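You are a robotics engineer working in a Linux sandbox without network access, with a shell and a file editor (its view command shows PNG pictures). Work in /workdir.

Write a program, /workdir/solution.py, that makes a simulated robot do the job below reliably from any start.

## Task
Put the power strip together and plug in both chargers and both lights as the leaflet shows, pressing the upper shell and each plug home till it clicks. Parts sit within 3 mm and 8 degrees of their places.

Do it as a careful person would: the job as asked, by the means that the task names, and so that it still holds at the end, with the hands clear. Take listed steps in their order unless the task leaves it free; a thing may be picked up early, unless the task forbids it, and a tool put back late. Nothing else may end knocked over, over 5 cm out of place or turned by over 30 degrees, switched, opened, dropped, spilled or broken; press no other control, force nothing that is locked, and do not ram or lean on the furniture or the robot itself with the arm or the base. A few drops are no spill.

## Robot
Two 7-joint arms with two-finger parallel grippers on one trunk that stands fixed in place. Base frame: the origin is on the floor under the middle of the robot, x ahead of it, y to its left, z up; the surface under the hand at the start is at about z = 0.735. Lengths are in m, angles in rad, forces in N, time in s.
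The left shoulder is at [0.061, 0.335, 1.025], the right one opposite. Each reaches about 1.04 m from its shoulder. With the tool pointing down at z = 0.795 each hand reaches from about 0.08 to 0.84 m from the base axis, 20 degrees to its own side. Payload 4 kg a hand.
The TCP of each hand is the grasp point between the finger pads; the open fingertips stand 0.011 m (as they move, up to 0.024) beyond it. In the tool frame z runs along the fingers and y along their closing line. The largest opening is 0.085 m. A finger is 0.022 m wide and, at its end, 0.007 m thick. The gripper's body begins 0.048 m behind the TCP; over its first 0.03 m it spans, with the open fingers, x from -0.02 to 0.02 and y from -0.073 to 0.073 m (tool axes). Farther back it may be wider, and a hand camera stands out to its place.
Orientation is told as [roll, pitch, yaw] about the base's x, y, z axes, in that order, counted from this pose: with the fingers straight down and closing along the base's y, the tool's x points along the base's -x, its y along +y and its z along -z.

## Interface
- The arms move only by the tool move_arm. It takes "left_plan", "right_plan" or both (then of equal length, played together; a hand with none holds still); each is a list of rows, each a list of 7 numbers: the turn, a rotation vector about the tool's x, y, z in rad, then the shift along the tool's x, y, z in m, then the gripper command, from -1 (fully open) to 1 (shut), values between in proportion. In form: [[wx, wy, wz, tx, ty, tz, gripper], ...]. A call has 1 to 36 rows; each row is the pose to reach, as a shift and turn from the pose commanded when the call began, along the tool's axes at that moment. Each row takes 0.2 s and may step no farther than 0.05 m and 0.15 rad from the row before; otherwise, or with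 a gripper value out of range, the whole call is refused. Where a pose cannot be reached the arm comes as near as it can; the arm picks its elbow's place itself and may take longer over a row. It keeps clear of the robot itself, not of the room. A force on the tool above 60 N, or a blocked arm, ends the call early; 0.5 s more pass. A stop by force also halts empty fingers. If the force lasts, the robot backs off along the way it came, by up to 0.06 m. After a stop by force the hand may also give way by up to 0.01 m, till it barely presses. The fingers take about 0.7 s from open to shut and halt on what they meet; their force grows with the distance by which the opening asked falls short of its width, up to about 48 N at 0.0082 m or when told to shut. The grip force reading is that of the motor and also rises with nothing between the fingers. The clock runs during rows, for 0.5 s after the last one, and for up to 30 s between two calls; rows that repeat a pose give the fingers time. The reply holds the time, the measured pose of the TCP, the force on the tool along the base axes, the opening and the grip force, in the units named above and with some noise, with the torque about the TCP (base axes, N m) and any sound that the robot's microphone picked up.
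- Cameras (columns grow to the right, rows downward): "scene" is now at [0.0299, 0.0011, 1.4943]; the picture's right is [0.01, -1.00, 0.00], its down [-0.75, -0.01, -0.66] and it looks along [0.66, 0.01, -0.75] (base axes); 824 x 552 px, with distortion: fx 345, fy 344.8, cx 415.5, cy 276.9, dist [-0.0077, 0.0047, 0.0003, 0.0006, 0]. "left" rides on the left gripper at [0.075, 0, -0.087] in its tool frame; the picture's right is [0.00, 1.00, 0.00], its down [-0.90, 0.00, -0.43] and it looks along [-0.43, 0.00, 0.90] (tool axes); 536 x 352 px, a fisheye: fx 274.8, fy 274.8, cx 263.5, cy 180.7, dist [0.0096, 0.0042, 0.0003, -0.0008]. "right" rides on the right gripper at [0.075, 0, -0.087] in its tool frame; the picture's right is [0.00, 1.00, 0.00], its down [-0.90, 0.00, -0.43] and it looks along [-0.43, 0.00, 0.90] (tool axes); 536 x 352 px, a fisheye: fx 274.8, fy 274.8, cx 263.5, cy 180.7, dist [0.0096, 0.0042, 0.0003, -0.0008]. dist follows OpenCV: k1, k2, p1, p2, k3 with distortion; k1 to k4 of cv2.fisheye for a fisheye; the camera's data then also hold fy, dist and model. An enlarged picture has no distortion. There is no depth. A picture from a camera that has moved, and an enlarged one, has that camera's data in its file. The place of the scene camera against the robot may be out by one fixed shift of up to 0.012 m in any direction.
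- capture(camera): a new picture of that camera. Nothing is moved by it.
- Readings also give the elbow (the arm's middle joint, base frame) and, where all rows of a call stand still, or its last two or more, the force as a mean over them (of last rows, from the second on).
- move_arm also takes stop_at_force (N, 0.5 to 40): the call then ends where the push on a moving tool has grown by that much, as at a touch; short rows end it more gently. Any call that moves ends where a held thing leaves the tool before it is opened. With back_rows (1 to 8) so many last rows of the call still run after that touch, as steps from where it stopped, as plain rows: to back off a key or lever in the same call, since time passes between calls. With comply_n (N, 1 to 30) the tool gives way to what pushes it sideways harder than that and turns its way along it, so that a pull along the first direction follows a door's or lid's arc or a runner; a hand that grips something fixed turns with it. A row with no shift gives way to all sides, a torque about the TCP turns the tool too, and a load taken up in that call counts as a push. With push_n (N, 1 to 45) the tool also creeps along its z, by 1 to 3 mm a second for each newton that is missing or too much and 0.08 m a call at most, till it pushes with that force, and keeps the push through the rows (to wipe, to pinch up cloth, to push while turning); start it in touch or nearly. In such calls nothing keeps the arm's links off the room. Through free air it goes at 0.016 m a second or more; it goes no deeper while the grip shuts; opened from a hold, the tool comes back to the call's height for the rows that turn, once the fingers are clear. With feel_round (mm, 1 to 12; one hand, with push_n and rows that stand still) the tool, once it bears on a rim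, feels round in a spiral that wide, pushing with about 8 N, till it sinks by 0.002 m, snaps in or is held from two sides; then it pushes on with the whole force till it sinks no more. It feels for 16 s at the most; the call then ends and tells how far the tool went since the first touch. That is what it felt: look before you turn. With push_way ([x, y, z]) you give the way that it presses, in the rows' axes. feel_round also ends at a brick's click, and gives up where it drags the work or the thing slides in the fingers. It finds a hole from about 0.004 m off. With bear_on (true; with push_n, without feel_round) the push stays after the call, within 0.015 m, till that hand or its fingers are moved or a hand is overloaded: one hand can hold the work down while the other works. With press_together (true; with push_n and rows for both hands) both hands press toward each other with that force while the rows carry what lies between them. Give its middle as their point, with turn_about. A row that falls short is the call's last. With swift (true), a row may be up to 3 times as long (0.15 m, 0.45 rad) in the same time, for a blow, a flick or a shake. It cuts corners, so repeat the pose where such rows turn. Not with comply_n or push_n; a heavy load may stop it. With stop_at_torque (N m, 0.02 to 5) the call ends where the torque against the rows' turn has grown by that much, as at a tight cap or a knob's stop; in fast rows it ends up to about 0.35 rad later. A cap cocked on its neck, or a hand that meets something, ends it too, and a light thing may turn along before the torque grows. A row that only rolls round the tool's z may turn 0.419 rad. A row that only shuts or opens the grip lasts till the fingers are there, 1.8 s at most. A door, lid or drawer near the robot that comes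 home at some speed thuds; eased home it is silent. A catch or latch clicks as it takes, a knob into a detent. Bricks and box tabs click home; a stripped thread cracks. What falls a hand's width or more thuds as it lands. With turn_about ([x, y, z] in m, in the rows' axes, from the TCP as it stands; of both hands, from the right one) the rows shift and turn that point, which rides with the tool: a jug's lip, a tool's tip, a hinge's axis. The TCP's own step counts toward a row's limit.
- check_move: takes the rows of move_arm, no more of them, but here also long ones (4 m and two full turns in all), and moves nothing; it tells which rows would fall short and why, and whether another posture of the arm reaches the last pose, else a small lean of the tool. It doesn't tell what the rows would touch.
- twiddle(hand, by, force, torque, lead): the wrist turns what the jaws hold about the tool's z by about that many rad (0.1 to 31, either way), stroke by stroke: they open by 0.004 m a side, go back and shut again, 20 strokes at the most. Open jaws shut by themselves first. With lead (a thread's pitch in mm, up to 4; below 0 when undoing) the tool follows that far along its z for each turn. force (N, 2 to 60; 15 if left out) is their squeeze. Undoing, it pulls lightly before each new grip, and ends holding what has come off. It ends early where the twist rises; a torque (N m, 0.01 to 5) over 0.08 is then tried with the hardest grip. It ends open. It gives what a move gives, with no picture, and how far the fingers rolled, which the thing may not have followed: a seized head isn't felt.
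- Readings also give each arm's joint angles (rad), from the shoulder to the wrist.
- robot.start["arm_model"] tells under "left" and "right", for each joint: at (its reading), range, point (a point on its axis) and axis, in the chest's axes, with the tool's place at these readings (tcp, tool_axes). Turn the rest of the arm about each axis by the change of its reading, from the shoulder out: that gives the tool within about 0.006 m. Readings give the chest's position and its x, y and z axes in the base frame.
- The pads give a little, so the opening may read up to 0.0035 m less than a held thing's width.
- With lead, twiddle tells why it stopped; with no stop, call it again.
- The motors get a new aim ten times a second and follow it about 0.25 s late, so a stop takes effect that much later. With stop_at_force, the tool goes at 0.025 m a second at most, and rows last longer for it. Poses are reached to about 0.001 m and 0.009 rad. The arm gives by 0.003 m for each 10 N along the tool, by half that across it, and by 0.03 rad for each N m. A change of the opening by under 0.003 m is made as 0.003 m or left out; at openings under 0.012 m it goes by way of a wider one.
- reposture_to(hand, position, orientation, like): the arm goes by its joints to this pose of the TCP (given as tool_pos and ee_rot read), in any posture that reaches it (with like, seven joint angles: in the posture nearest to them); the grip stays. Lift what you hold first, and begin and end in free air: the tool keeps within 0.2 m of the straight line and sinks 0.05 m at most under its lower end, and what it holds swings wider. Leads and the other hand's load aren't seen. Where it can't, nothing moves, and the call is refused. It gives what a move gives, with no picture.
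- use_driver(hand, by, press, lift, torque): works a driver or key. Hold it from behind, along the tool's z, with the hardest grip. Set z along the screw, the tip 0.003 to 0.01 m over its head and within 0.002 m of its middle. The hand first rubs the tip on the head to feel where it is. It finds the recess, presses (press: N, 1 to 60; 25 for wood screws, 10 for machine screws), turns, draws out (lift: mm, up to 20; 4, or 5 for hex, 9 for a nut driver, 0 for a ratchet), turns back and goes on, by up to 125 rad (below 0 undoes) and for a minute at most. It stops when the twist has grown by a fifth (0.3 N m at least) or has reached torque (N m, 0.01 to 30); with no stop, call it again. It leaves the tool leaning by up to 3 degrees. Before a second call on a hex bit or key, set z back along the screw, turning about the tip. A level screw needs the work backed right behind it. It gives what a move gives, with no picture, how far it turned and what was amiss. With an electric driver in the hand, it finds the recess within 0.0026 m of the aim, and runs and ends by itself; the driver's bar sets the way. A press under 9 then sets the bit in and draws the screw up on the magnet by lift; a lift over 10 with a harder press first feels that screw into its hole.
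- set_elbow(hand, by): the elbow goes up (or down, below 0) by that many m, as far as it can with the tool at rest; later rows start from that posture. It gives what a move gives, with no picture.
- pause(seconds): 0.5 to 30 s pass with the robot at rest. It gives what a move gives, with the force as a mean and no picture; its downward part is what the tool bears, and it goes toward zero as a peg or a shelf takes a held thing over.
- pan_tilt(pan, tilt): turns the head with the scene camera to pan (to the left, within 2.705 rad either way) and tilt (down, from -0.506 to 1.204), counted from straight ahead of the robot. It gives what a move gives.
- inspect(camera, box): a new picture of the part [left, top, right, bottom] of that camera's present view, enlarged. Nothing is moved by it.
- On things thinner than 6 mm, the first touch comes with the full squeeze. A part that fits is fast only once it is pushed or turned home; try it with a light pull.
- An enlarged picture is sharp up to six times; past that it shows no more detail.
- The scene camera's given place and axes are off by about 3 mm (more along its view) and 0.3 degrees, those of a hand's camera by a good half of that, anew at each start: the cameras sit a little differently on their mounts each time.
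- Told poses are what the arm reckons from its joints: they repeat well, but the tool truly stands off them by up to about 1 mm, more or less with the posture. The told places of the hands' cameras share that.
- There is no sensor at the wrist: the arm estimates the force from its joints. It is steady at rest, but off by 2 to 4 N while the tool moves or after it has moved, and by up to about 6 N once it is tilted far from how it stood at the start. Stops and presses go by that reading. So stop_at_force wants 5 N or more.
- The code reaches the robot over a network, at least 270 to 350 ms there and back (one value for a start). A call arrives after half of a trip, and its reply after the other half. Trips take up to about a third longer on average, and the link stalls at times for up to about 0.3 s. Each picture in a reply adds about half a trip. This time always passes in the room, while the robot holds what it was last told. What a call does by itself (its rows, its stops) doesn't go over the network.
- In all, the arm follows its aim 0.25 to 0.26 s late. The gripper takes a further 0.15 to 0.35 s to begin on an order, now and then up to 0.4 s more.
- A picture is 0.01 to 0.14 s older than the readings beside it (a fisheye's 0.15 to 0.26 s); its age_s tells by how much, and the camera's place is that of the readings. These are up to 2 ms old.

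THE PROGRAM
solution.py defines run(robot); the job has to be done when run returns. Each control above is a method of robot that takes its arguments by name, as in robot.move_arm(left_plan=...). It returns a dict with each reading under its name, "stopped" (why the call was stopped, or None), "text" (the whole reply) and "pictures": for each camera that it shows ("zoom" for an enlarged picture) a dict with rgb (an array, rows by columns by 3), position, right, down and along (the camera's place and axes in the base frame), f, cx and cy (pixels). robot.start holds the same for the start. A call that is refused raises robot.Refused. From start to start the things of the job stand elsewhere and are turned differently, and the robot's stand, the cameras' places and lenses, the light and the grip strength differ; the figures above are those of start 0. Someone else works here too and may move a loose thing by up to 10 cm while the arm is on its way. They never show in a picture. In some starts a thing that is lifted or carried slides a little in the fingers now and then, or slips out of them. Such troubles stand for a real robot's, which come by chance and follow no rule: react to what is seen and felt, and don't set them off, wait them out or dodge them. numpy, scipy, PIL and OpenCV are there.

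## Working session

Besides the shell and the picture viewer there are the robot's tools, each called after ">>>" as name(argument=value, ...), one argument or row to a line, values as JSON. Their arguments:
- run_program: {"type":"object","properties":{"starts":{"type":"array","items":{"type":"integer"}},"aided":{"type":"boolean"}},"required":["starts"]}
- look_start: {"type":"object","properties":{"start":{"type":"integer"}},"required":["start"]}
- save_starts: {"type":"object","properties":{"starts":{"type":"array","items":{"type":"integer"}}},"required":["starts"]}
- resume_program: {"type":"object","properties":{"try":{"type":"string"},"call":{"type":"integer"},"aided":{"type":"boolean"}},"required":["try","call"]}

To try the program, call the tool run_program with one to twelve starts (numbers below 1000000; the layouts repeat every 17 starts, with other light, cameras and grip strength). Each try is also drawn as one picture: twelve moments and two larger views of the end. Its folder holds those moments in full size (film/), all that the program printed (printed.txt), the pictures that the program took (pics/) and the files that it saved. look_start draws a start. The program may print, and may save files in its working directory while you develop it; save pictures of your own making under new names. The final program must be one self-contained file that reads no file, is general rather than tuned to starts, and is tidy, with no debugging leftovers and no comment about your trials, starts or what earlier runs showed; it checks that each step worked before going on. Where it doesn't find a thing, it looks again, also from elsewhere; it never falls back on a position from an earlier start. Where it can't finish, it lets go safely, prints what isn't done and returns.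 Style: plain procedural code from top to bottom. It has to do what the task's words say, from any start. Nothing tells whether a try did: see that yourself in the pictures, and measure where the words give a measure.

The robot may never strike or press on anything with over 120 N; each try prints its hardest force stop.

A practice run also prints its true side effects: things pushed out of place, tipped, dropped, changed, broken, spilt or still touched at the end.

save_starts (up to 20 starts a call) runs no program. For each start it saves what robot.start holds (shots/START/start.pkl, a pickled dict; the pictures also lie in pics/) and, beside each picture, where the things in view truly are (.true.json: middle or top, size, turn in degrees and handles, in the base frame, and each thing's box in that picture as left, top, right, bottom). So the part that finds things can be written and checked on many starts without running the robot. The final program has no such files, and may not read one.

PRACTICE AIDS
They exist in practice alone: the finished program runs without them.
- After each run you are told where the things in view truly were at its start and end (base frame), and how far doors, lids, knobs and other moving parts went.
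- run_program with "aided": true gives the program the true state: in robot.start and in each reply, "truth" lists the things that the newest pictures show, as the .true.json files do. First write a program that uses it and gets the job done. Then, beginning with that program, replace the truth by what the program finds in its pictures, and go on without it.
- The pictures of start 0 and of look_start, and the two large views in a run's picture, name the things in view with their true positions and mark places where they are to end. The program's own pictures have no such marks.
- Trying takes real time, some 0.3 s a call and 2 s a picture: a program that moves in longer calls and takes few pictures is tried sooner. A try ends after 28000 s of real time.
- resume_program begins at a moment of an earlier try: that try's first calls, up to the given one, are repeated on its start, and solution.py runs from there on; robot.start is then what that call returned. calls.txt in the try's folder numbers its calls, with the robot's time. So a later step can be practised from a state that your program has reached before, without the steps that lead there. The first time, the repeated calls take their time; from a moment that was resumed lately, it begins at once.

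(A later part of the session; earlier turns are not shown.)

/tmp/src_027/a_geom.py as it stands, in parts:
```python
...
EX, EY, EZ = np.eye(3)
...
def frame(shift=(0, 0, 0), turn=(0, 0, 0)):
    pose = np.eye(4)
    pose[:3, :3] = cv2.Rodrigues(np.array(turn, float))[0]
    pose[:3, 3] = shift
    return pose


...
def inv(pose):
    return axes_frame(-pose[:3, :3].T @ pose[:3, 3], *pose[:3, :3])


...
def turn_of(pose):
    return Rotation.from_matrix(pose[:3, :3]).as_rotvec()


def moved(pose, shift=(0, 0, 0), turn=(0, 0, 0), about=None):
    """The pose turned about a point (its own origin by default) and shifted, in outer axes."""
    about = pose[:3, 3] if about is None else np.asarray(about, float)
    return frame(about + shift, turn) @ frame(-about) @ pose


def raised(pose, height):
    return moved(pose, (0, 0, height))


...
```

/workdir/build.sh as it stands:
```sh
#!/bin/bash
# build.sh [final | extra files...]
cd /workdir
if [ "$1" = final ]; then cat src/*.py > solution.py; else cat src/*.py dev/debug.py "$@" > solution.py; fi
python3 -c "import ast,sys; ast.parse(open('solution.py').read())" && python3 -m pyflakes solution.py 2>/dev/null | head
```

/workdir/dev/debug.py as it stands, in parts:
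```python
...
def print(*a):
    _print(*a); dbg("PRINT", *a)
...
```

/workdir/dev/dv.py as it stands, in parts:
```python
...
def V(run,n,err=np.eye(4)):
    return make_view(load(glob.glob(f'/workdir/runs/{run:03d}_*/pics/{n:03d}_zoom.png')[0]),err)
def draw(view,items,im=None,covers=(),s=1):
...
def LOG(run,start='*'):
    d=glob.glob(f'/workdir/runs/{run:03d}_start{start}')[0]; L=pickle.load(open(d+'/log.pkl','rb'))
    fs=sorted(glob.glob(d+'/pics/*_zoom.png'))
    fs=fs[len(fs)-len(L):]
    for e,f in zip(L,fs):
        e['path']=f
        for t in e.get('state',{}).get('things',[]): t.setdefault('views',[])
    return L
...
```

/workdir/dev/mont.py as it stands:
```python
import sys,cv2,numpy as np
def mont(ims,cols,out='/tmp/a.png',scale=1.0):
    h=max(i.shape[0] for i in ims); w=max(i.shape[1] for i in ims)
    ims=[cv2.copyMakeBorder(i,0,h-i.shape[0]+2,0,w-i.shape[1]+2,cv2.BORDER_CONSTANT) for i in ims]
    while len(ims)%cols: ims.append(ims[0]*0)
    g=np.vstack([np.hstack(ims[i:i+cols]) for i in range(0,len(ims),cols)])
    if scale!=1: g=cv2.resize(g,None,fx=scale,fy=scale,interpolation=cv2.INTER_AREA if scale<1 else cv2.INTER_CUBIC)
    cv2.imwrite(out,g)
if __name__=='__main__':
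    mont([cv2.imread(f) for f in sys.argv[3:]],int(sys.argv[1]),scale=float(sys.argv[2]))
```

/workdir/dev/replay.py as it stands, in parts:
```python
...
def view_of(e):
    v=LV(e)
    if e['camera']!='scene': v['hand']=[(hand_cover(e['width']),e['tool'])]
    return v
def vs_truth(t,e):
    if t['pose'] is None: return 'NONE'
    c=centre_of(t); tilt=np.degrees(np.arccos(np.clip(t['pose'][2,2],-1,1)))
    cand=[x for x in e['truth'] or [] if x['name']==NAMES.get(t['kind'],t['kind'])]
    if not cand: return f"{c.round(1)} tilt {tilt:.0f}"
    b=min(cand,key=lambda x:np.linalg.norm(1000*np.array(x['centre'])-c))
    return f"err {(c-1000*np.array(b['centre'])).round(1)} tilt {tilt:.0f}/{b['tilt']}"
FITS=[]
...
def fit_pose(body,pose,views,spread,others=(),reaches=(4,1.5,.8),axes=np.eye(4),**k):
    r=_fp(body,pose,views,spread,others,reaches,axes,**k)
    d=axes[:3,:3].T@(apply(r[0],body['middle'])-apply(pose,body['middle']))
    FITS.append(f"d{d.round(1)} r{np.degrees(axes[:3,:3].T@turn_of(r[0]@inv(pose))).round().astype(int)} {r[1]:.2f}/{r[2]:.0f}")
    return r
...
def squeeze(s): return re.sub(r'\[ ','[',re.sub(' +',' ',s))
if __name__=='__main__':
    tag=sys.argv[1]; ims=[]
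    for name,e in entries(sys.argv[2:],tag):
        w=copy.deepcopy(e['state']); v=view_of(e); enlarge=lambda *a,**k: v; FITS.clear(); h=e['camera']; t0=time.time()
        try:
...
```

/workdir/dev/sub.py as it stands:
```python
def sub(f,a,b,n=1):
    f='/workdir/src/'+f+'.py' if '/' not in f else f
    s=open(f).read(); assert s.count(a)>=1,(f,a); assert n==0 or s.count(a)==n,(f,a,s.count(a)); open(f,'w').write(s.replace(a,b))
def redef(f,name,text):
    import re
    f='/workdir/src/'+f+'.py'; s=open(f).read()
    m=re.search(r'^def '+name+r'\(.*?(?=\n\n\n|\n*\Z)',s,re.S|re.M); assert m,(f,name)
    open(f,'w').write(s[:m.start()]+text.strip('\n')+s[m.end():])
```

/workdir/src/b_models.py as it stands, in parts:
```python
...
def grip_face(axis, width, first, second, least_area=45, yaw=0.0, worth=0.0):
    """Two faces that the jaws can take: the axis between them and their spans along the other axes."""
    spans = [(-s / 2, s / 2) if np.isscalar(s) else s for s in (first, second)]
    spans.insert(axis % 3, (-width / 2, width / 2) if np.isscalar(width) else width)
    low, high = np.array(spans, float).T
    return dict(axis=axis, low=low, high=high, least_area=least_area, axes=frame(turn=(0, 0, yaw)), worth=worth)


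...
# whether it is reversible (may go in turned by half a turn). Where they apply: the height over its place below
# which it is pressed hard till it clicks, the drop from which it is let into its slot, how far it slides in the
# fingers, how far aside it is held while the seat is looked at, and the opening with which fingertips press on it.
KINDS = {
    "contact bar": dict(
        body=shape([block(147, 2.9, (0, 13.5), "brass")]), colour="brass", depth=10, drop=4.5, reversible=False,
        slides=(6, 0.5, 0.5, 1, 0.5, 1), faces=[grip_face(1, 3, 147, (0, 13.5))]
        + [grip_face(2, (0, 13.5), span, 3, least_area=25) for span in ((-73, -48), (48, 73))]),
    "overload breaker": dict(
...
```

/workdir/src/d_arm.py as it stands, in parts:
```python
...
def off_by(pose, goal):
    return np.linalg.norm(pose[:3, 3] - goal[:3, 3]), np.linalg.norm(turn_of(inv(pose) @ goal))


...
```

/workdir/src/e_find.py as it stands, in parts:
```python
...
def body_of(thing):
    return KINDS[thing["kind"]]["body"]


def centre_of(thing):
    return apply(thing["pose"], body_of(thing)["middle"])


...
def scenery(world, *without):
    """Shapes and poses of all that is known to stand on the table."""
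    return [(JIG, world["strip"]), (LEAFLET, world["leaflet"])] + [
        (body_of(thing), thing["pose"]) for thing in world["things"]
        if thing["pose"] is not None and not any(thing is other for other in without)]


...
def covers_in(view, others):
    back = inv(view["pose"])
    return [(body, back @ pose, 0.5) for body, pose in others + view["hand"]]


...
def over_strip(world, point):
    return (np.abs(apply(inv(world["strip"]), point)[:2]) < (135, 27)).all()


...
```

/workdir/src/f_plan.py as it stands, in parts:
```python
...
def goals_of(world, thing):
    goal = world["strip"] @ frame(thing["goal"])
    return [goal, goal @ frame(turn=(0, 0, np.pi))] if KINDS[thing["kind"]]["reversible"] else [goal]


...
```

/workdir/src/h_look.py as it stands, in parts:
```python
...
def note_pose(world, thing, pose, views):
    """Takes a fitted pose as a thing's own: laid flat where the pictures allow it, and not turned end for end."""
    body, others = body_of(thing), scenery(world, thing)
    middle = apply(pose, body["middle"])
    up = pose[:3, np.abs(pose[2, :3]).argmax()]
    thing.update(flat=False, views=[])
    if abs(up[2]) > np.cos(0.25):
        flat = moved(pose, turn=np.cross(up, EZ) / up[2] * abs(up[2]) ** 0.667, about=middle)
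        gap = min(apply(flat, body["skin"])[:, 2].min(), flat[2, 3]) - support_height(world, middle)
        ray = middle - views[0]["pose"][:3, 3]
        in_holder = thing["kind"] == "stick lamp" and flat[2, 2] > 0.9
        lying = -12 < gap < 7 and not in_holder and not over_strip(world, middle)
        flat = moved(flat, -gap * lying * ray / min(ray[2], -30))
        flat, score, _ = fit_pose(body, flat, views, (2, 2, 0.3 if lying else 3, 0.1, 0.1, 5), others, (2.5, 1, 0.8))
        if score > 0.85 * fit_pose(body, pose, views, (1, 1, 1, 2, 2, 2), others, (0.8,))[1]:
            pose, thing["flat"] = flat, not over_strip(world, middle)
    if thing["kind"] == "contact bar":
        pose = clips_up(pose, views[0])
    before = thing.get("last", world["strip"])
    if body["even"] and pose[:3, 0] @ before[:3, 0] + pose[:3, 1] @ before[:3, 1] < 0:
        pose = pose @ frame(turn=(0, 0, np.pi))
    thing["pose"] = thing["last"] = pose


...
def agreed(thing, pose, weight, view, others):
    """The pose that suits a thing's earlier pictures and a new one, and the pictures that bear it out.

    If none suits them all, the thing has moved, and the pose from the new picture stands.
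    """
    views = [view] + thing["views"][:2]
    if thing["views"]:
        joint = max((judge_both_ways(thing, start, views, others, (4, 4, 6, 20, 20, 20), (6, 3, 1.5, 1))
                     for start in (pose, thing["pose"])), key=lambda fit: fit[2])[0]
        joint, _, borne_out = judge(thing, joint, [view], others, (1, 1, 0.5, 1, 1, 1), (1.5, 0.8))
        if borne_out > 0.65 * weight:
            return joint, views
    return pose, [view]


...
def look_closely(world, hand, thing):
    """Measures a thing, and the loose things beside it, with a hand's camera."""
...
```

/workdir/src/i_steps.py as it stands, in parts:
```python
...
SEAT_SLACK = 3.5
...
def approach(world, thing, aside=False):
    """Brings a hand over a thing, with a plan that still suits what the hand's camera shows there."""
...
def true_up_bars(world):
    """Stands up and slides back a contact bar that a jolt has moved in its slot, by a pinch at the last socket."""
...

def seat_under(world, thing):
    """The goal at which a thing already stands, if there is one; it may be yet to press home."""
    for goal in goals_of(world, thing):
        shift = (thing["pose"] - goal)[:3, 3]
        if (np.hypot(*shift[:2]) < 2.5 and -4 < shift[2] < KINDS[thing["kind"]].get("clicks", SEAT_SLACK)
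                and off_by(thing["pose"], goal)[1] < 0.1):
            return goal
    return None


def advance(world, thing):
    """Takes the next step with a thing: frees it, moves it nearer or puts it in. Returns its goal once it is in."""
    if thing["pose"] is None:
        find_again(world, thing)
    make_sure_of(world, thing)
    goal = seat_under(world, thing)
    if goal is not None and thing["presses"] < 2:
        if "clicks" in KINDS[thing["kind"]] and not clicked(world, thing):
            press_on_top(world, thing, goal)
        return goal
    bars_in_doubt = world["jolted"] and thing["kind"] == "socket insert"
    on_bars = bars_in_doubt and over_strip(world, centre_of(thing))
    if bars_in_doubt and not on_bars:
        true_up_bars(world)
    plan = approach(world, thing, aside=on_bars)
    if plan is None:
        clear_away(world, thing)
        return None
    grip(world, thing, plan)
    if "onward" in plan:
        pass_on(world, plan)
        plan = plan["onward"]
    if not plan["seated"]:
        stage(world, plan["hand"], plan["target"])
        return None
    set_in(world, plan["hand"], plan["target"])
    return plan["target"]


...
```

View /tmp/a.png

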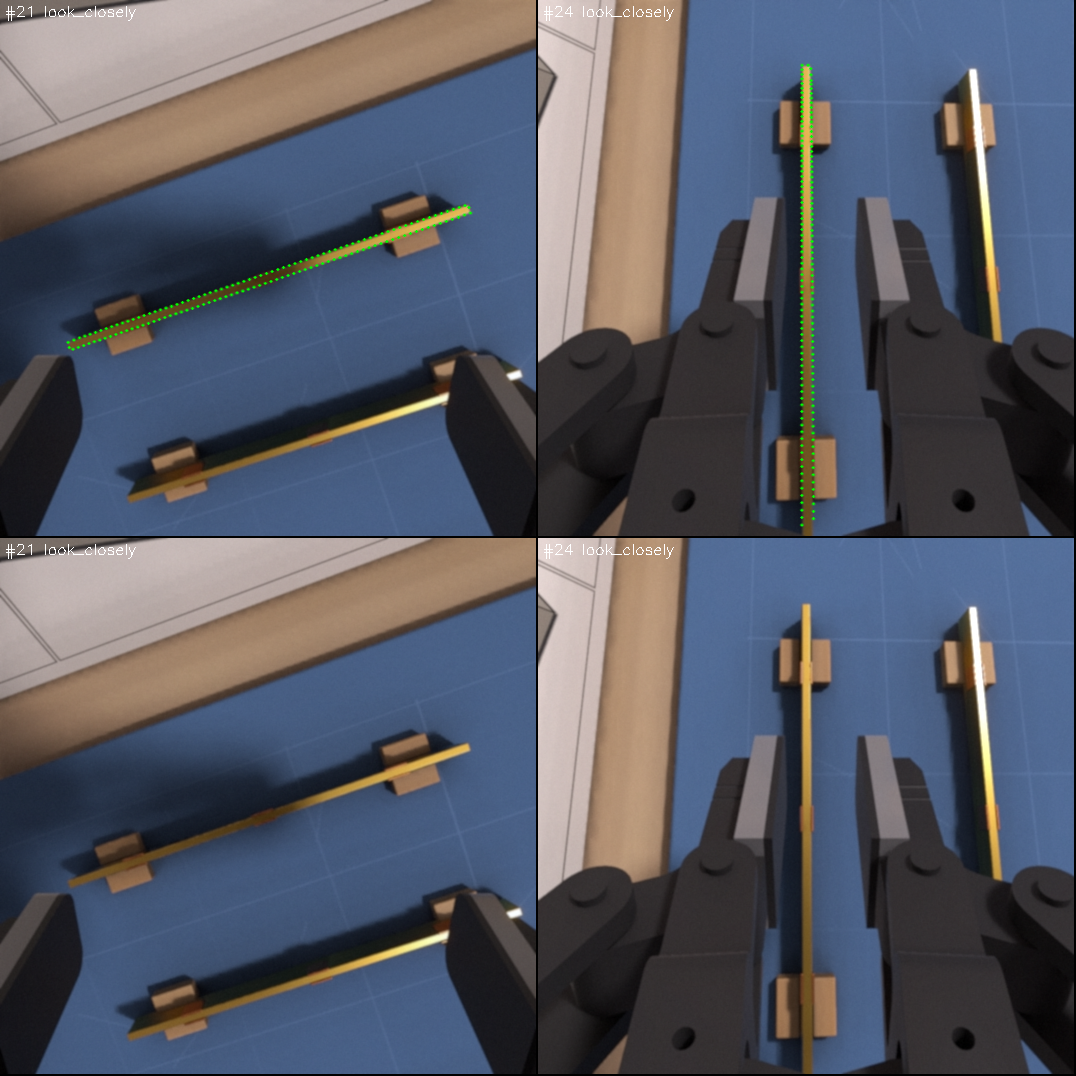

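```bash
cd /workdir && cat > dev/t_barlook.py <<'E'
# replays whole sequences of close looks at bars, keeping the views
exec(open('/workdir/dev/replay.py').read().split("if __name__")[0])
errs=[]
for a in sys.argv[1:]:
    r,s=a.split(':'); L=LOG(int(r),s); keep={}; out=[]
    for i,e in enumerate(L):
        if e['tag']!='look_closely' or not e['fits'] or e['fits'][0][1]!='contact bar':
            if e['tag']!='look_closely': keep={}
            continue
        w=copy.deepcopy(e['state']); w.setdefault('jolted',False); v=view_of(e); enlarge=lambda *a,**k: v
        p0=e['fits'][0][2]
        k=min([k for k in (0,1) if w['things'][k]['pose'] is not None],key=lambda k:off_by(w['things'][k]['pose'],p0)[0]); t=w['things'][k]
        tr=[x['centre'] for x in e['truth'] if x['name']=='brass contact bar']
        if k in keep and keep[k][1]==sorted(tr): t.update(keep[k][0])
        try:
            look_closely(w,e['camera'],t); keep[k]=({x:t[x] for x in ('pose','views','flat','last')},sorted(tr))
            sv=vs_truth(t,e); m=re.match(r'err \[(.*)\] tilt (\d+)/(\d+)',sv); err=np.linalg.norm([float(x) for x in m[1].split()])
            errs.append((t['fallen'],len(t['views']),err))
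            if err>2.5 or abs(int(m[2])-int(m[3]))>8: out.append(squeeze(f"{i}{'F' if t['fallen'] else ''}v{len(t['views'])}{'f' if t['flat'] else ''} {sv}"))
        except Trouble as x: out.append(f"{i} TROUBLE"); keep={}
    if out: print(a,' | '.join(out))
E_=np.array(errs,float)
for f in (0,1):
    for n in (1,2,3):
        x=E_[(E_[:,0]==f)&(E_[:,1]==n),2]
        if len(x): print('fallen',f,'views',n,'n',len(x),'median %.1f max %.1f >2.5: %d'%(np.median(x),x.max(),(x>2.5).sum()))
E
CASES="32:52 32:40 32:55 32:61 31:63 31:65 30:45 30:42 30:43 30:47 29:40 29:41 29:44 29:45 27:58 27:59 27:60 27:61 27:62 27:64 27:66 27:67 27:68 27:69"
mkdir -p /tmp/old && rm -rf /tmp/src_032 && cp -r src /tmp/src_032
(time python3 dev/t_barlook.py $CASES) > /tmp/before.txt 2>&1 &
sleep 20
python3 - <<'E'
exec(open('dev/sub.py').read())
sub('h_look','''        flat, score, _ = fit_pose(body, flat, views, (2, 2, 0.3 if lying else 3, 0.1, 0.1, 5), others, (2.5, 1, 0.8))
''','''        spread = (2, 2, 0.3 if lying else 3, 8 if thing["kind"] == "contact bar" else 0.1, 0.1, 5)
        flat, score, _ = fit_pose(body, flat, views, spread, others, (2.5, 1, 0.8),
                                  frame(turn=np.arctan2(flat[1, 0], flat[0, 0]) * EZ))
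''')
E
(time python3 dev/t_barlook.py $CASES) > /tmp/after.txt 2>&1; wait; cat /tmp/before.txt; echo; cat /tmp/after.txt; head -12 dev/dv.py
```

```text
Still running in the background as job /tmp/bash_jobs.1000/bba3ea2d36ef (pid 6802).
```

```bash
cd /workdir; J=/tmp/bash_jobs.1000/bba3ea2d36ef; ls $J; cat $J/rc 2>/dev/null; echo ---; cat /tmp/before.txt; echo ---; cat /tmp/after.txt; ps aux | grep t_barlook | head; grep -n "contact bar\" else 0.1" src/h_look.py
```

```text
pid
rc
stderr
stdout
waiter
0
---
32:52 10v2 err [0. 3.1 8.3] tilt 5/0 | 11v3 err [0.5 2.9 11.7] tilt 7/0 | 12Fv3 err [-0.1 2.5 9.5] tilt 6/0
30:45 31Fv1 err [-1.1 0.7 4.2] tilt 73/90
30:42 33Fv1 err [-0.5 0.5 1.3] tilt 71/90 | 35Fv1 err [-0.7 0.5 3.6] tilt 70/90 | 41Fv1 err [0.8 -0.4 -4.5] tilt 94/93
30:43 12Fv1 err [-3.4 0.6 10.2] tilt 68/90 | 19Fv1f err [-0. 6.3 8.1] tilt 0/0
30:47 22Fv1 err [0.3 -2.6 6.2] tilt 4/0 | 23Fv1f err [0.3 -3.4 -0.8] tilt 0/0
29:40 12Fv1 err [-0.2 -0.9 1.5] tilt 102/90 | 13Fv1 err [3.7 -4. 7.6] tilt 80/90 | 18Fv1 err [1. -0.6 -2.5] tilt 102/90 | 19Fv1 err [2.7 -4.3 5.7] tilt 67/90 | 33Fv1 err [0.5 -0.5 1.2] tilt 75/90
29:41 12Fv1 err [1.2 0. -2.7] tilt 88/90 | 23Fv1f err [0.4 1.4 -4.6] tilt 90/84 | 33Fv1 err [-4. 0.9 10. ] tilt 27/90 | 41Fv1 err [0.4 -0.3 -4.9] tilt 95/94
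29:44 42Fv1 err [1.4 1.3 12. ] tilt 9/0 | 43Fv2 err [0.9 1.6 9.3] tilt 19/0 | 44Fv1 err [0. 1.1 3.9] tilt 14/0 | 45Fv2 err [-0.6 4. -4.9] tilt 0/0
29:45 12Fv1f err [1. 1. -2.3] tilt 0/1 | 14Fv1f err [-0.7 -0.2 -3.3] tilt 0/0 | 20Fv1 err [-4. 1.5 14.5] tilt 20/17 | 22Fv1 err [-3.9 0.3 14.7] tilt 13/17 | 23Fv1 err [1. 0.4 1.6] tilt 17/8 | 24Fv1 err [-2. 0.4 -3.4] tilt 0/8 | 25Fv1 err [-1. 0.8 7.9] tilt 0/8 | 26Fv2 err [-1. 1. 12.3] tilt 0/8 | 27Fv1 err [-5. -18.9 16.9] tilt 20/12 | 28Fv2 err [-1.2 0.9 -0.1] tilt 0/12 | 29Fv1 err [-1.5 0.9 -0.4] tilt 0/12 | 30Fv1 err [2.1 0. -0.4] tilt 0/11 | 31Fv1 err [5.2 -20.5 16.1] tilt 20/11 | 32 TROUBLE | 33Fv1 err [0.9 -0. 2.7] tilt 16/11 | 34Fv2 err [1.8 0.8 -1. ] tilt 0/11 | 36Fv1 err [1.1 -0. -0. ] tilt 0/12 | 37Fv1 err [6.8 6.1 18.4] tilt 27/12 | 40Fv1 err [-5.4 0.9 12.5] tilt 5/12 | 41Fv1 err [1.3 0.4 8.7] tilt 16/12 | 42Fv2 err [0.8 -0.4 -0.3] tilt 0/12 | 43Fv1 err [0.6 0.2 -1. ] tilt 0/12 | 44Fv1 err [0.9 0.3 -0.3] tilt 0/12 | 45Fv2 err [0.9 0.3 0. ] tilt 0/12 | 46Fv1 err [7.3 7. 21.5] tilt 25/12 | 47Fv1 err [2.9 2.6 12.2] tilt 19/12 | 48Fv2 err [0.6 0.3 6.8] tilt 18/12
27:60 22Fv1 err [-1.1 1.5 1.8] tilt 61/63 | 46Fv1 err [-3.3 0.4 3.4] tilt 90/64 | 47 TROUBLE | 48Fv1 err [-4. 3.7 8.4] tilt 110/64 | 49v1 err [-8. 0.3 3.1] tilt 0/64 | 52Fv1 err [-3.2 1.2 6.7] tilt 96/90 | 53 TROUBLE | 56Fv1 err [-3.1 1. 8.1] tilt 97/90 | 57Fv1 err [-2.9 -4.3 6. ] tilt 90/90 | 60Fv1 err [1.3 0.4 -0.6] tilt 0/12 | 61Fv2 err [1.3 0. -0.7] tilt 0/12
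fallen 0 views 1 n 46 median 0.7 max 8.6 >2.5: 1
fallen 0 views 2 n 4 median 1.0 max 8.9 >2.5: 1
fallen 0 views 3 n 1 median 12.1 max 12.1 >2.5: 1
fallen 1 views 1 n 81 median 1.9 max 26.6 >2.5: 36
fallen 1 views 2 n 44 median 0.9 max 12.4 >2.5: 4
fallen 1 views 3 n 30 median 1.0 max 9.8 >2.5: 1

real	12m30.921s
user	12m7.122s
sys	0m18.139s
---
32:52 10v2f err [0.1 4.4 10.5] tilt 4/0 | 11v3f err [0.4 6.7 13.6] tilt 4/0 | 12Fv3 err [-0.1 2.6 9.5] tilt 5/0
30:45 31Fv1 err [-1.1 0.7 4.2] tilt 73/90
30:42 33Fv1 err [-0.5 0.5 1.3] tilt 71/90 | 35Fv1 err [-0.7 0.5 3.6] tilt 70/90 | 41Fv1 err [0.8 -0.4 -4.5] tilt 94/93
30:43 12Fv1 err [-3.4 0.6 10.2] tilt 68/90 | 19Fv1f err [-0. 6.2 8.1] tilt 0/0
30:47 12Fv1 err [0.3 1.9 2.4] tilt 89/90 | 22Fv1 err [0.3 -2.6 6.2] tilt 4/0
29:40 12Fv1 err [-0.2 -0.9 1.5] tilt 102/90 | 13Fv1 err [3.7 -4. 7.6] tilt 80/90 | 18Fv1f err [0.3 -0.8 0.4] tilt 101/90 | 19Fv1 err [2.2 -4. 4.8] tilt 68/90 | 33Fv1 err [0.5 -0.5 1.2] tilt 75/90
29:41 12Fv1 err [1.2 0. -2.7] tilt 88/90 | 23Fv1f err [0.4 1.4 -4.6] tilt 92/84 | 33Fv1 err [-4. 0.9 10. ] tilt 27/90 | 41Fv1 err [0.4 -0.3 -4.9] tilt 95/94
29:44 42Fv1 err [1.1 0.9 12.7] tilt 8/0 | 43Fv2 err [1.4 1.6 9.8] tilt 17/0 | 44Fv1 err [2.5 0.5 14. ] tilt 19/0 | 45Fv2 err [-1.9 0.9 -4.6] tilt 11/0
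29:45 12Fv1f err [1.1 1. -2.3] tilt 3/1 | 13Fv1f err [-1.4 -0. -2.1] tilt 3/1 | 14Fv1f err [-0.7 -0.2 -3.3] tilt 1/0 | 20Fv1 err [-4. 1.5 14.5] tilt 20/17 | 22Fv1 err [-3.9 0.7 15. ] tilt 12/17 | 23Fv1 err [1. 0.4 1.6] tilt 17/8 | 24Fv1 err [-1.8 0.4 -3.4] tilt 2/8 | 25Fv1 err [-1. 0.1 8. ] tilt 0/8 | 26Fv2 err [-1. 1. 12.2] tilt 1/8 | 27Fv1 err [-5. -18.9 16.9] tilt 20/12 | 29Fv1 err [-1.4 -7.3 1.3] tilt 6/12 | 30Fv1 err [2.2 0.3 -0.7] tilt 0/11 | 31Fv1 err [5.5 -10.8 17.3] tilt 21/11 | 33Fv1 err [3.4 -0.3 11.8] tilt 11/11 | 35Fv1 err [2. 0.6 6.2] tilt 9/11 | 36Fv1 err [1. -0. -0.] tilt 1/12 | 37Fv1 err [6.8 6.1 18.4] tilt 27/12 | 40Fv1 err [-5.4 0.7 12.5] tilt 5/12 | 41Fv2 err [0.4 0. -1.1] tilt 1/12 | 42Fv3 err [0.4 0.1 -0.7] tilt 2/12 | 43Fv1 err [0.5 7. 6.1] tilt 0/12 | 44Fv2 err [0.7 8.3 6.8] tilt 0/12 | 45Fv3 err [0.7 15.2 1. ] tilt 0/12 | 46Fv1 err [7.4 7. 22.2] tilt 23/12 | 47Fv2 err [0.2 1.8 3.6] tilt 19/12
27:60 22Fv1 err [-1.1 1.5 1.8] tilt 61/63 | 46Fv1 err [-3.2 0.4 3.1] tilt 93/64 | 47 TROUBLE | 48Fv1 err [-4. 3.7 8.4] tilt 110/64 | 49v1 err [-8. 0.3 3.1] tilt 0/64 | 52Fv1 err [-4.1 1.3 9.4] tilt 97/90 | 53 TROUBLE | 56Fv1 err [-4.2 1.2 11.2] tilt 95/90 | 57Fv1 err [-3.1 -4.3 6.2] tilt 95/90 | 60Fv1 err [1.5 0.4 -0.7] tilt 2/12 | 61Fv2 err [1.2 -0.1 0.2] tilt 2/12
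fallen 0 views 1 n 46 median 0.7 max 8.6 >2.5: 1
fallen 0 views 2 n 4 median 0.9 max 11.4 >2.5: 1
fallen 0 views 3 n 1 median 15.2 max 15.2 >2.5: 1
fallen 1 views 1 n 79 median 2.0 max 25.8 >2.5: 37
fallen 1 views 2 n 46 median 1.0 max 12.3 >2.5: 5
fallen 1 views 3 n 31 median 1.0 max 15.2 >2.5: 2

real	12m21.670s
user	12m1.438s
sys	0m14.850s
agent     6952  0.0  0.0   4320  2604 ?        S    02:28   0:00 grep t_barlook
99:        spread = (2, 2, 0.3 if lying else 3, 8 if thing["kind"] == "contact bar" else 0.1, 0.1, 5)
```

```bash
cd /workdir && cat > /tmp/d1.py <<'E'
exec(open('/workdir/dev/replay.py').read().split("if __name__")[0])
L=LOG(32,52); w=L[10]['state']; t=w['things'][0]; body=body_of(t); V=[view_of(L[i]) for i in (9,10,11)]
true=frame((775,155,744),(0,0,-np.pi/2)); oth=scenery(w,t)
print(t['pose'].round(2))
ims=[]
for k,v in enumerate(V):
    print('view',k,'eye',v['pose'][:3,3].round())
    for dz in (-4,-2,0,2,5,9):
        p=raised(true,dz); FITS.clear()
        r=fit_pose(body,p,[v],(3,3,0.05,5,0.05,2),oth,(5,2.5,1,0.8),true); print('   dz',dz,FITS[-1])
for dz in (-4,-2,0,2,5,9):
    FITS.clear(); r=fit_pose(body,raised(true,dz),V[:2],(3,3,0.05,5,0.05,2),oth,(5,2.5,1,0.8),true); print('joint dz',dz,FITS[-1])
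p=fit_pose(body,true,[V[0]],(3,3,0.05,0.05,0.05,2),oth,(5,2.5,1,0.8),true)[0]; print(FITS[-1])
a=draw(V[0],[(body,p)],cv2.imread(L[9]['path']),covers_in(V[0],[])); b=cv2.imread(L[9]['path'])
cut=lambda im,x,y: cv2.resize(im[y:y+90,x:x+130],None,fx=4,fy=4,interpolation=cv2.INTER_CUBIC)
cv2.imwrite('/tmp/a.png',np.vstack([np.hstack([cut(im,55,285),cut(im,360,170)]) for im in (a,b)]))
E
python3 /tmp/d1.py 2>&1 | sed -e 's/  */ /g'
```

```text
[[ -0.01 1. 0.07 773.36]
 [ -1. -0.01 0.02 155.57]
 [ 0.02 -0.07 1. 743.04]
 [ 0. 0. 0. 1. ]]
view 0 eye [791. 144. 936.]
 dz -4 d[ 0.7 -1.5 -0. ] r[-4 0 0] 0.56/106
 dz -2 d[-0.1 -1.3 0. ] r[-4 0 0] 0.57/107
 dz 0 d[-0.7 -1.1 -0. ] r[-4 0 0] 0.56/105
 dz 2 d[-1.4 -0.9 -0. ] r[-4 0 0] 0.56/104
 dz 5 d[-2.4 -0.6 -0. ] r[-4 0 0] 0.55/102
 dz 9 d[-3.8 -0.2 -0. ] r[-5 0 0] 0.57/113
view 1 eye [783. 160. 934.]
 dz -4 d[ 1.2 -0.4 0. ] r[-1 0 0] 0.68/142
 dz -2 d[ 0.3 -0.3 0. ] r[-1 0 0] 0.68/141
 dz 0 d[-0.5 -0.2 -0. ] r[-1 0 0] 0.65/132
 dz 2 d[-1.4 -0.1 -0. ] r[-2 0 0] 0.65/129
 dz 5 d[-2.7 0. -0. ] r[-2 0 0] 0.68/135
 dz 9 d[-4.5 0.2 -0. ] r[-2 0 0] 0.65/134
view 2 eye [785. 164. 942.]
 dz -4 d[ 1.1 -0.3 0. ] r[-1 0 0] 0.67/135
 dz -2 d[ 0.2 -0.1 -0. ] r[-2 0 0] 0.69/138
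 dz 0 d[-0.7 -0. -0. ] r[-2 0 0] 0.70/140
 dz 2 d[-1.6 0.1 -0. ] r[-2 0 0] 0.67/133
 dz 5 d[-2.9 0.2 -0. ] r[-2 0 0] 0.67/132
 dz 9 d[-4.7 0.4 -0. ] r[-2 0 0] 0.66/128
joint dz -4 d[ 0.9 -0.6 0. ] r[0 0 0] 0.30/118
joint dz -2 d[ 0.1 -0.5 0. ] r[0 0 0] 0.32/137
joint dz 0 d[-0.6 -0.4 0. ] r[-1 0 0] 0.33/145
joint dz 2 d[-1.4 -0.2 0. ] r[-1 0 0] 0.35/156
joint dz 5 d[ 2.7 -0.1 0. ] r[-1 0 0] 0.37/138
joint dz 9 d[-0.1 -0.2 0. ] r[-5 0 0] 0.46/210
d[-0.7 -0.6 -0. ] r[0 0 0] 0.26/42
```

View /tmp/a.png

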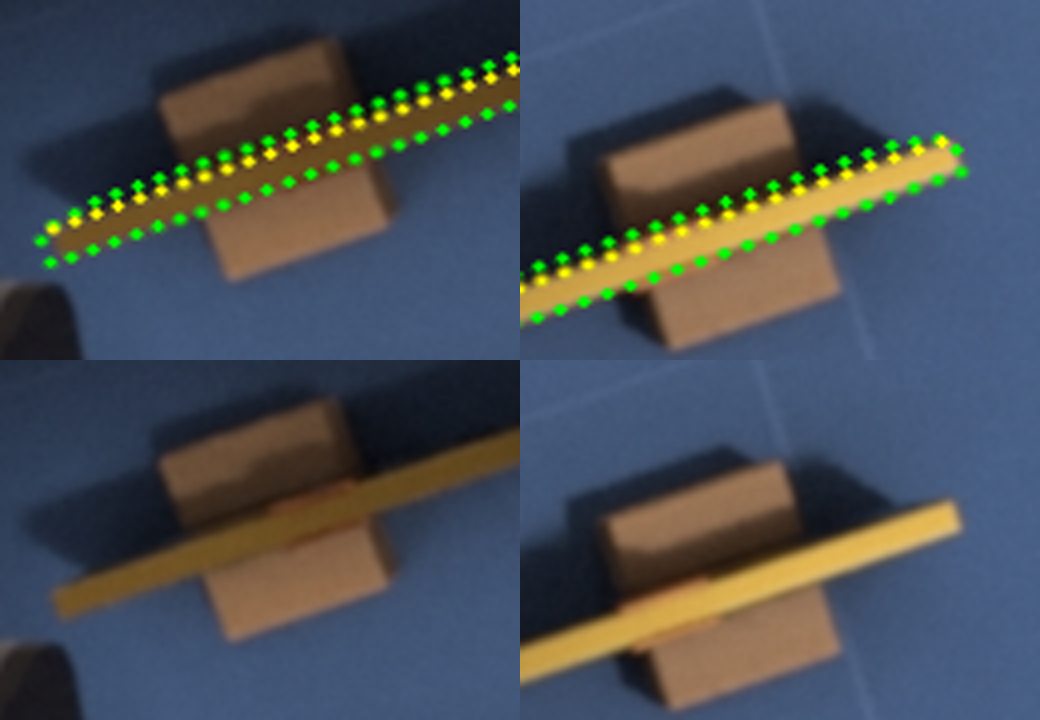

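```bash
cd /workdir && python3 - <<'E'
exec(open('dev/sub.py').read())
sub('h_look','''        spread = (2, 2, 0.3 if lying else 3, 8 if thing["kind"] == "contact bar" else 0.1, 0.1, 5)
        flat, score, _ = fit_pose(body, flat, views, spread, others, (2.5, 1, 0.8),
                                  frame(turn=np.arctan2(flat[1, 0], flat[0, 0]) * EZ))
        if score > 0.85 * fit_pose(body, pose, views, (1, 1, 1, 2, 2, 2), others, (0.8,))[1]:
''','''        flat, score, _ = fit_pose(body, flat, views, (2, 2, 0.3 if lying else 3, 0.1, 0.1, 5), others, (2.5, 1, 0.8))
        in_rack = thing["kind"] == "contact bar" and lying and not thing["fallen"]
        if in_rack or score > 0.85 * fit_pose(body, pose, views, (1, 1, 1, 2, 2, 2), others, (0.8,))[1]:
''')
sub('h_look','''    If none suits them all, the thing has moved, and the pose from the new picture stands.
    """
    views = [view] + thing["views"][:2]
    if thing["views"]:''','''    The pose from the new picture stands if the thing plainly lies flat, or if none suits them all since it has moved.
    """
    views = [view] + thing["views"][:2]
    if thing["views"] and (thing["fallen"] or not thing["flat"]):''')
redef('i_steps','seat_under','''
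def seat_under(world, thing):
    """The goal at which a thing already stands, if there is one; it may be yet to press home or to true up."""
    kind = KINDS[thing["kind"]]
    along, across, lean = kind.get("play", (2.0, 2.0, 0.1))
    for goal in goals_of(world, thing):
        shift, turn = (inv(goal) @ thing["pose"])[:3, 3], turn_of(inv(goal) @ thing["pose"])
        if ((np.abs(shift[:2]) < (along, across)).all() and -4 < shift[2] < kind.get("clicks", SEAT_SLACK)
                and (np.abs(turn) < (lean, 0.1, 0.1)).all()):
            return goal
    return None
''')
sub('i_steps','''    bars_in_doubt = world["jolted"] and thing["kind"] == "socket insert"
''','''    bars_in_doubt = world["jolted"] and "clicks" not in KINDS[thing["kind"]] and thing["kind"] != "contact bar"
''')
sub('b_models','''        slides=(6, 0.5, 0.5, 1, 0.5, 1), faces=[grip_face(1, 3, 147, (0, 13.5))]
''','''        play=(6.5, 2.5, 0.3), slides=(6, 0.5, 0.5, 1, 0.5, 1), faces=[grip_face(1, 3, 147, (0, 13.5))]
''')
sub('b_models','''# which it is pressed hard till it clicks, the drop from which it is let into its slot, how far it slides in the
# fingers, how far aside it is held while the seat is looked at, and the opening with which fingertips press on it.''',
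'''# which it is pressed hard till it clicks, the drop from which it is let into its slot and its play there, how far
# it slides in the fingers, how far aside it is held while the seat is looked at, and the opening with which
# fingertips press on it.''')
E
sed -n '/^def advance/,/^def clear_hands/p' src/i_steps.py; timeout 500 python3 dev/t_barlook.py 32:52 32:40 32:55 32:61 31:63 31:65 27:58 27:59 27:61 27:62 27:64 27:66 27:67 27:68 27:69
```

```text
def advance(world, thing):
    """Takes the next step with a thing: frees it, moves it nearer or puts it in. Returns its goal once it is in."""
    if thing["pose"] is None:
        find_again(world, thing)
    make_sure_of(world, thing)
    goal = seat_under(world, thing)
    if goal is not None and thing["presses"] < 2:
        if "clicks" in KINDS[thing["kind"]] and not clicked(world, thing):
            press_on_top(world, thing, goal)
        return goal
    bars_in_doubt = world["jolted"] and "clicks" not in KINDS[thing["kind"]] and thing["kind"] != "contact bar"
    on_bars = bars_in_doubt and over_strip(world, centre_of(thing))
    if bars_in_doubt and not on_bars:
        true_up_bars(world)
    plan = approach(world, thing, aside=on_bars)
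    if plan is None:
        clear_away(world, thing)
        return None
    grip(world, thing, plan)
    if "onward" in plan:
        pass_on(world, plan)
        plan = plan["onward"]
    if not plan["seated"]:
        stage(world, plan["hand"], plan["target"])
        return None
    set_in(world, plan["hand"], plan["target"])
    return plan["target"]


def clear_hands(world):
32:52 12Fv2 err [-0.2 2.2 9.8] tilt 8/0
fallen 0 views 1 n 35 median 0.8 max 1.8 >2.5: 0
fallen 1 views 1 n 2 median 0.8 max 1.2 >2.5: 0
fallen 1 views 2 n 3 median 1.0 max 10.0 >2.5: 1
```

```bash
cd /workdir && python3 - <<'E'
exec(open('dev/sub.py').read())
sub('i_steps','''    bars_in_doubt = world["jolted"] and "clicks" not in KINDS[thing["kind"]] and thing["kind"] != "contact bar"
    on_bars = bars_in_doubt and over_strip(world, centre_of(thing))
    if bars_in_doubt and not on_bars:
        true_up_bars(world)
    plan = approach(world, thing, aside=on_bars)
''','''    bars_in_doubt = world["jolted"] and "clicks" not in KINDS[thing["kind"]] and thing["kind"] != "contact bar"
    on_bars = bars_in_doubt and over_strip(world, centre_of(thing))
    if bars_in_doubt and not on_bars:
        true_up_bars(world)
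    plan = approach(world, thing, aside=on_bars and thing["kind"] == "socket insert")
''')
sub('b_models','play=(6.5, 2.5, 0.3)','play=(6.5, 3.2, 0.3)')
E
./build.sh dev/inject.py
```

```text
(no output)
```

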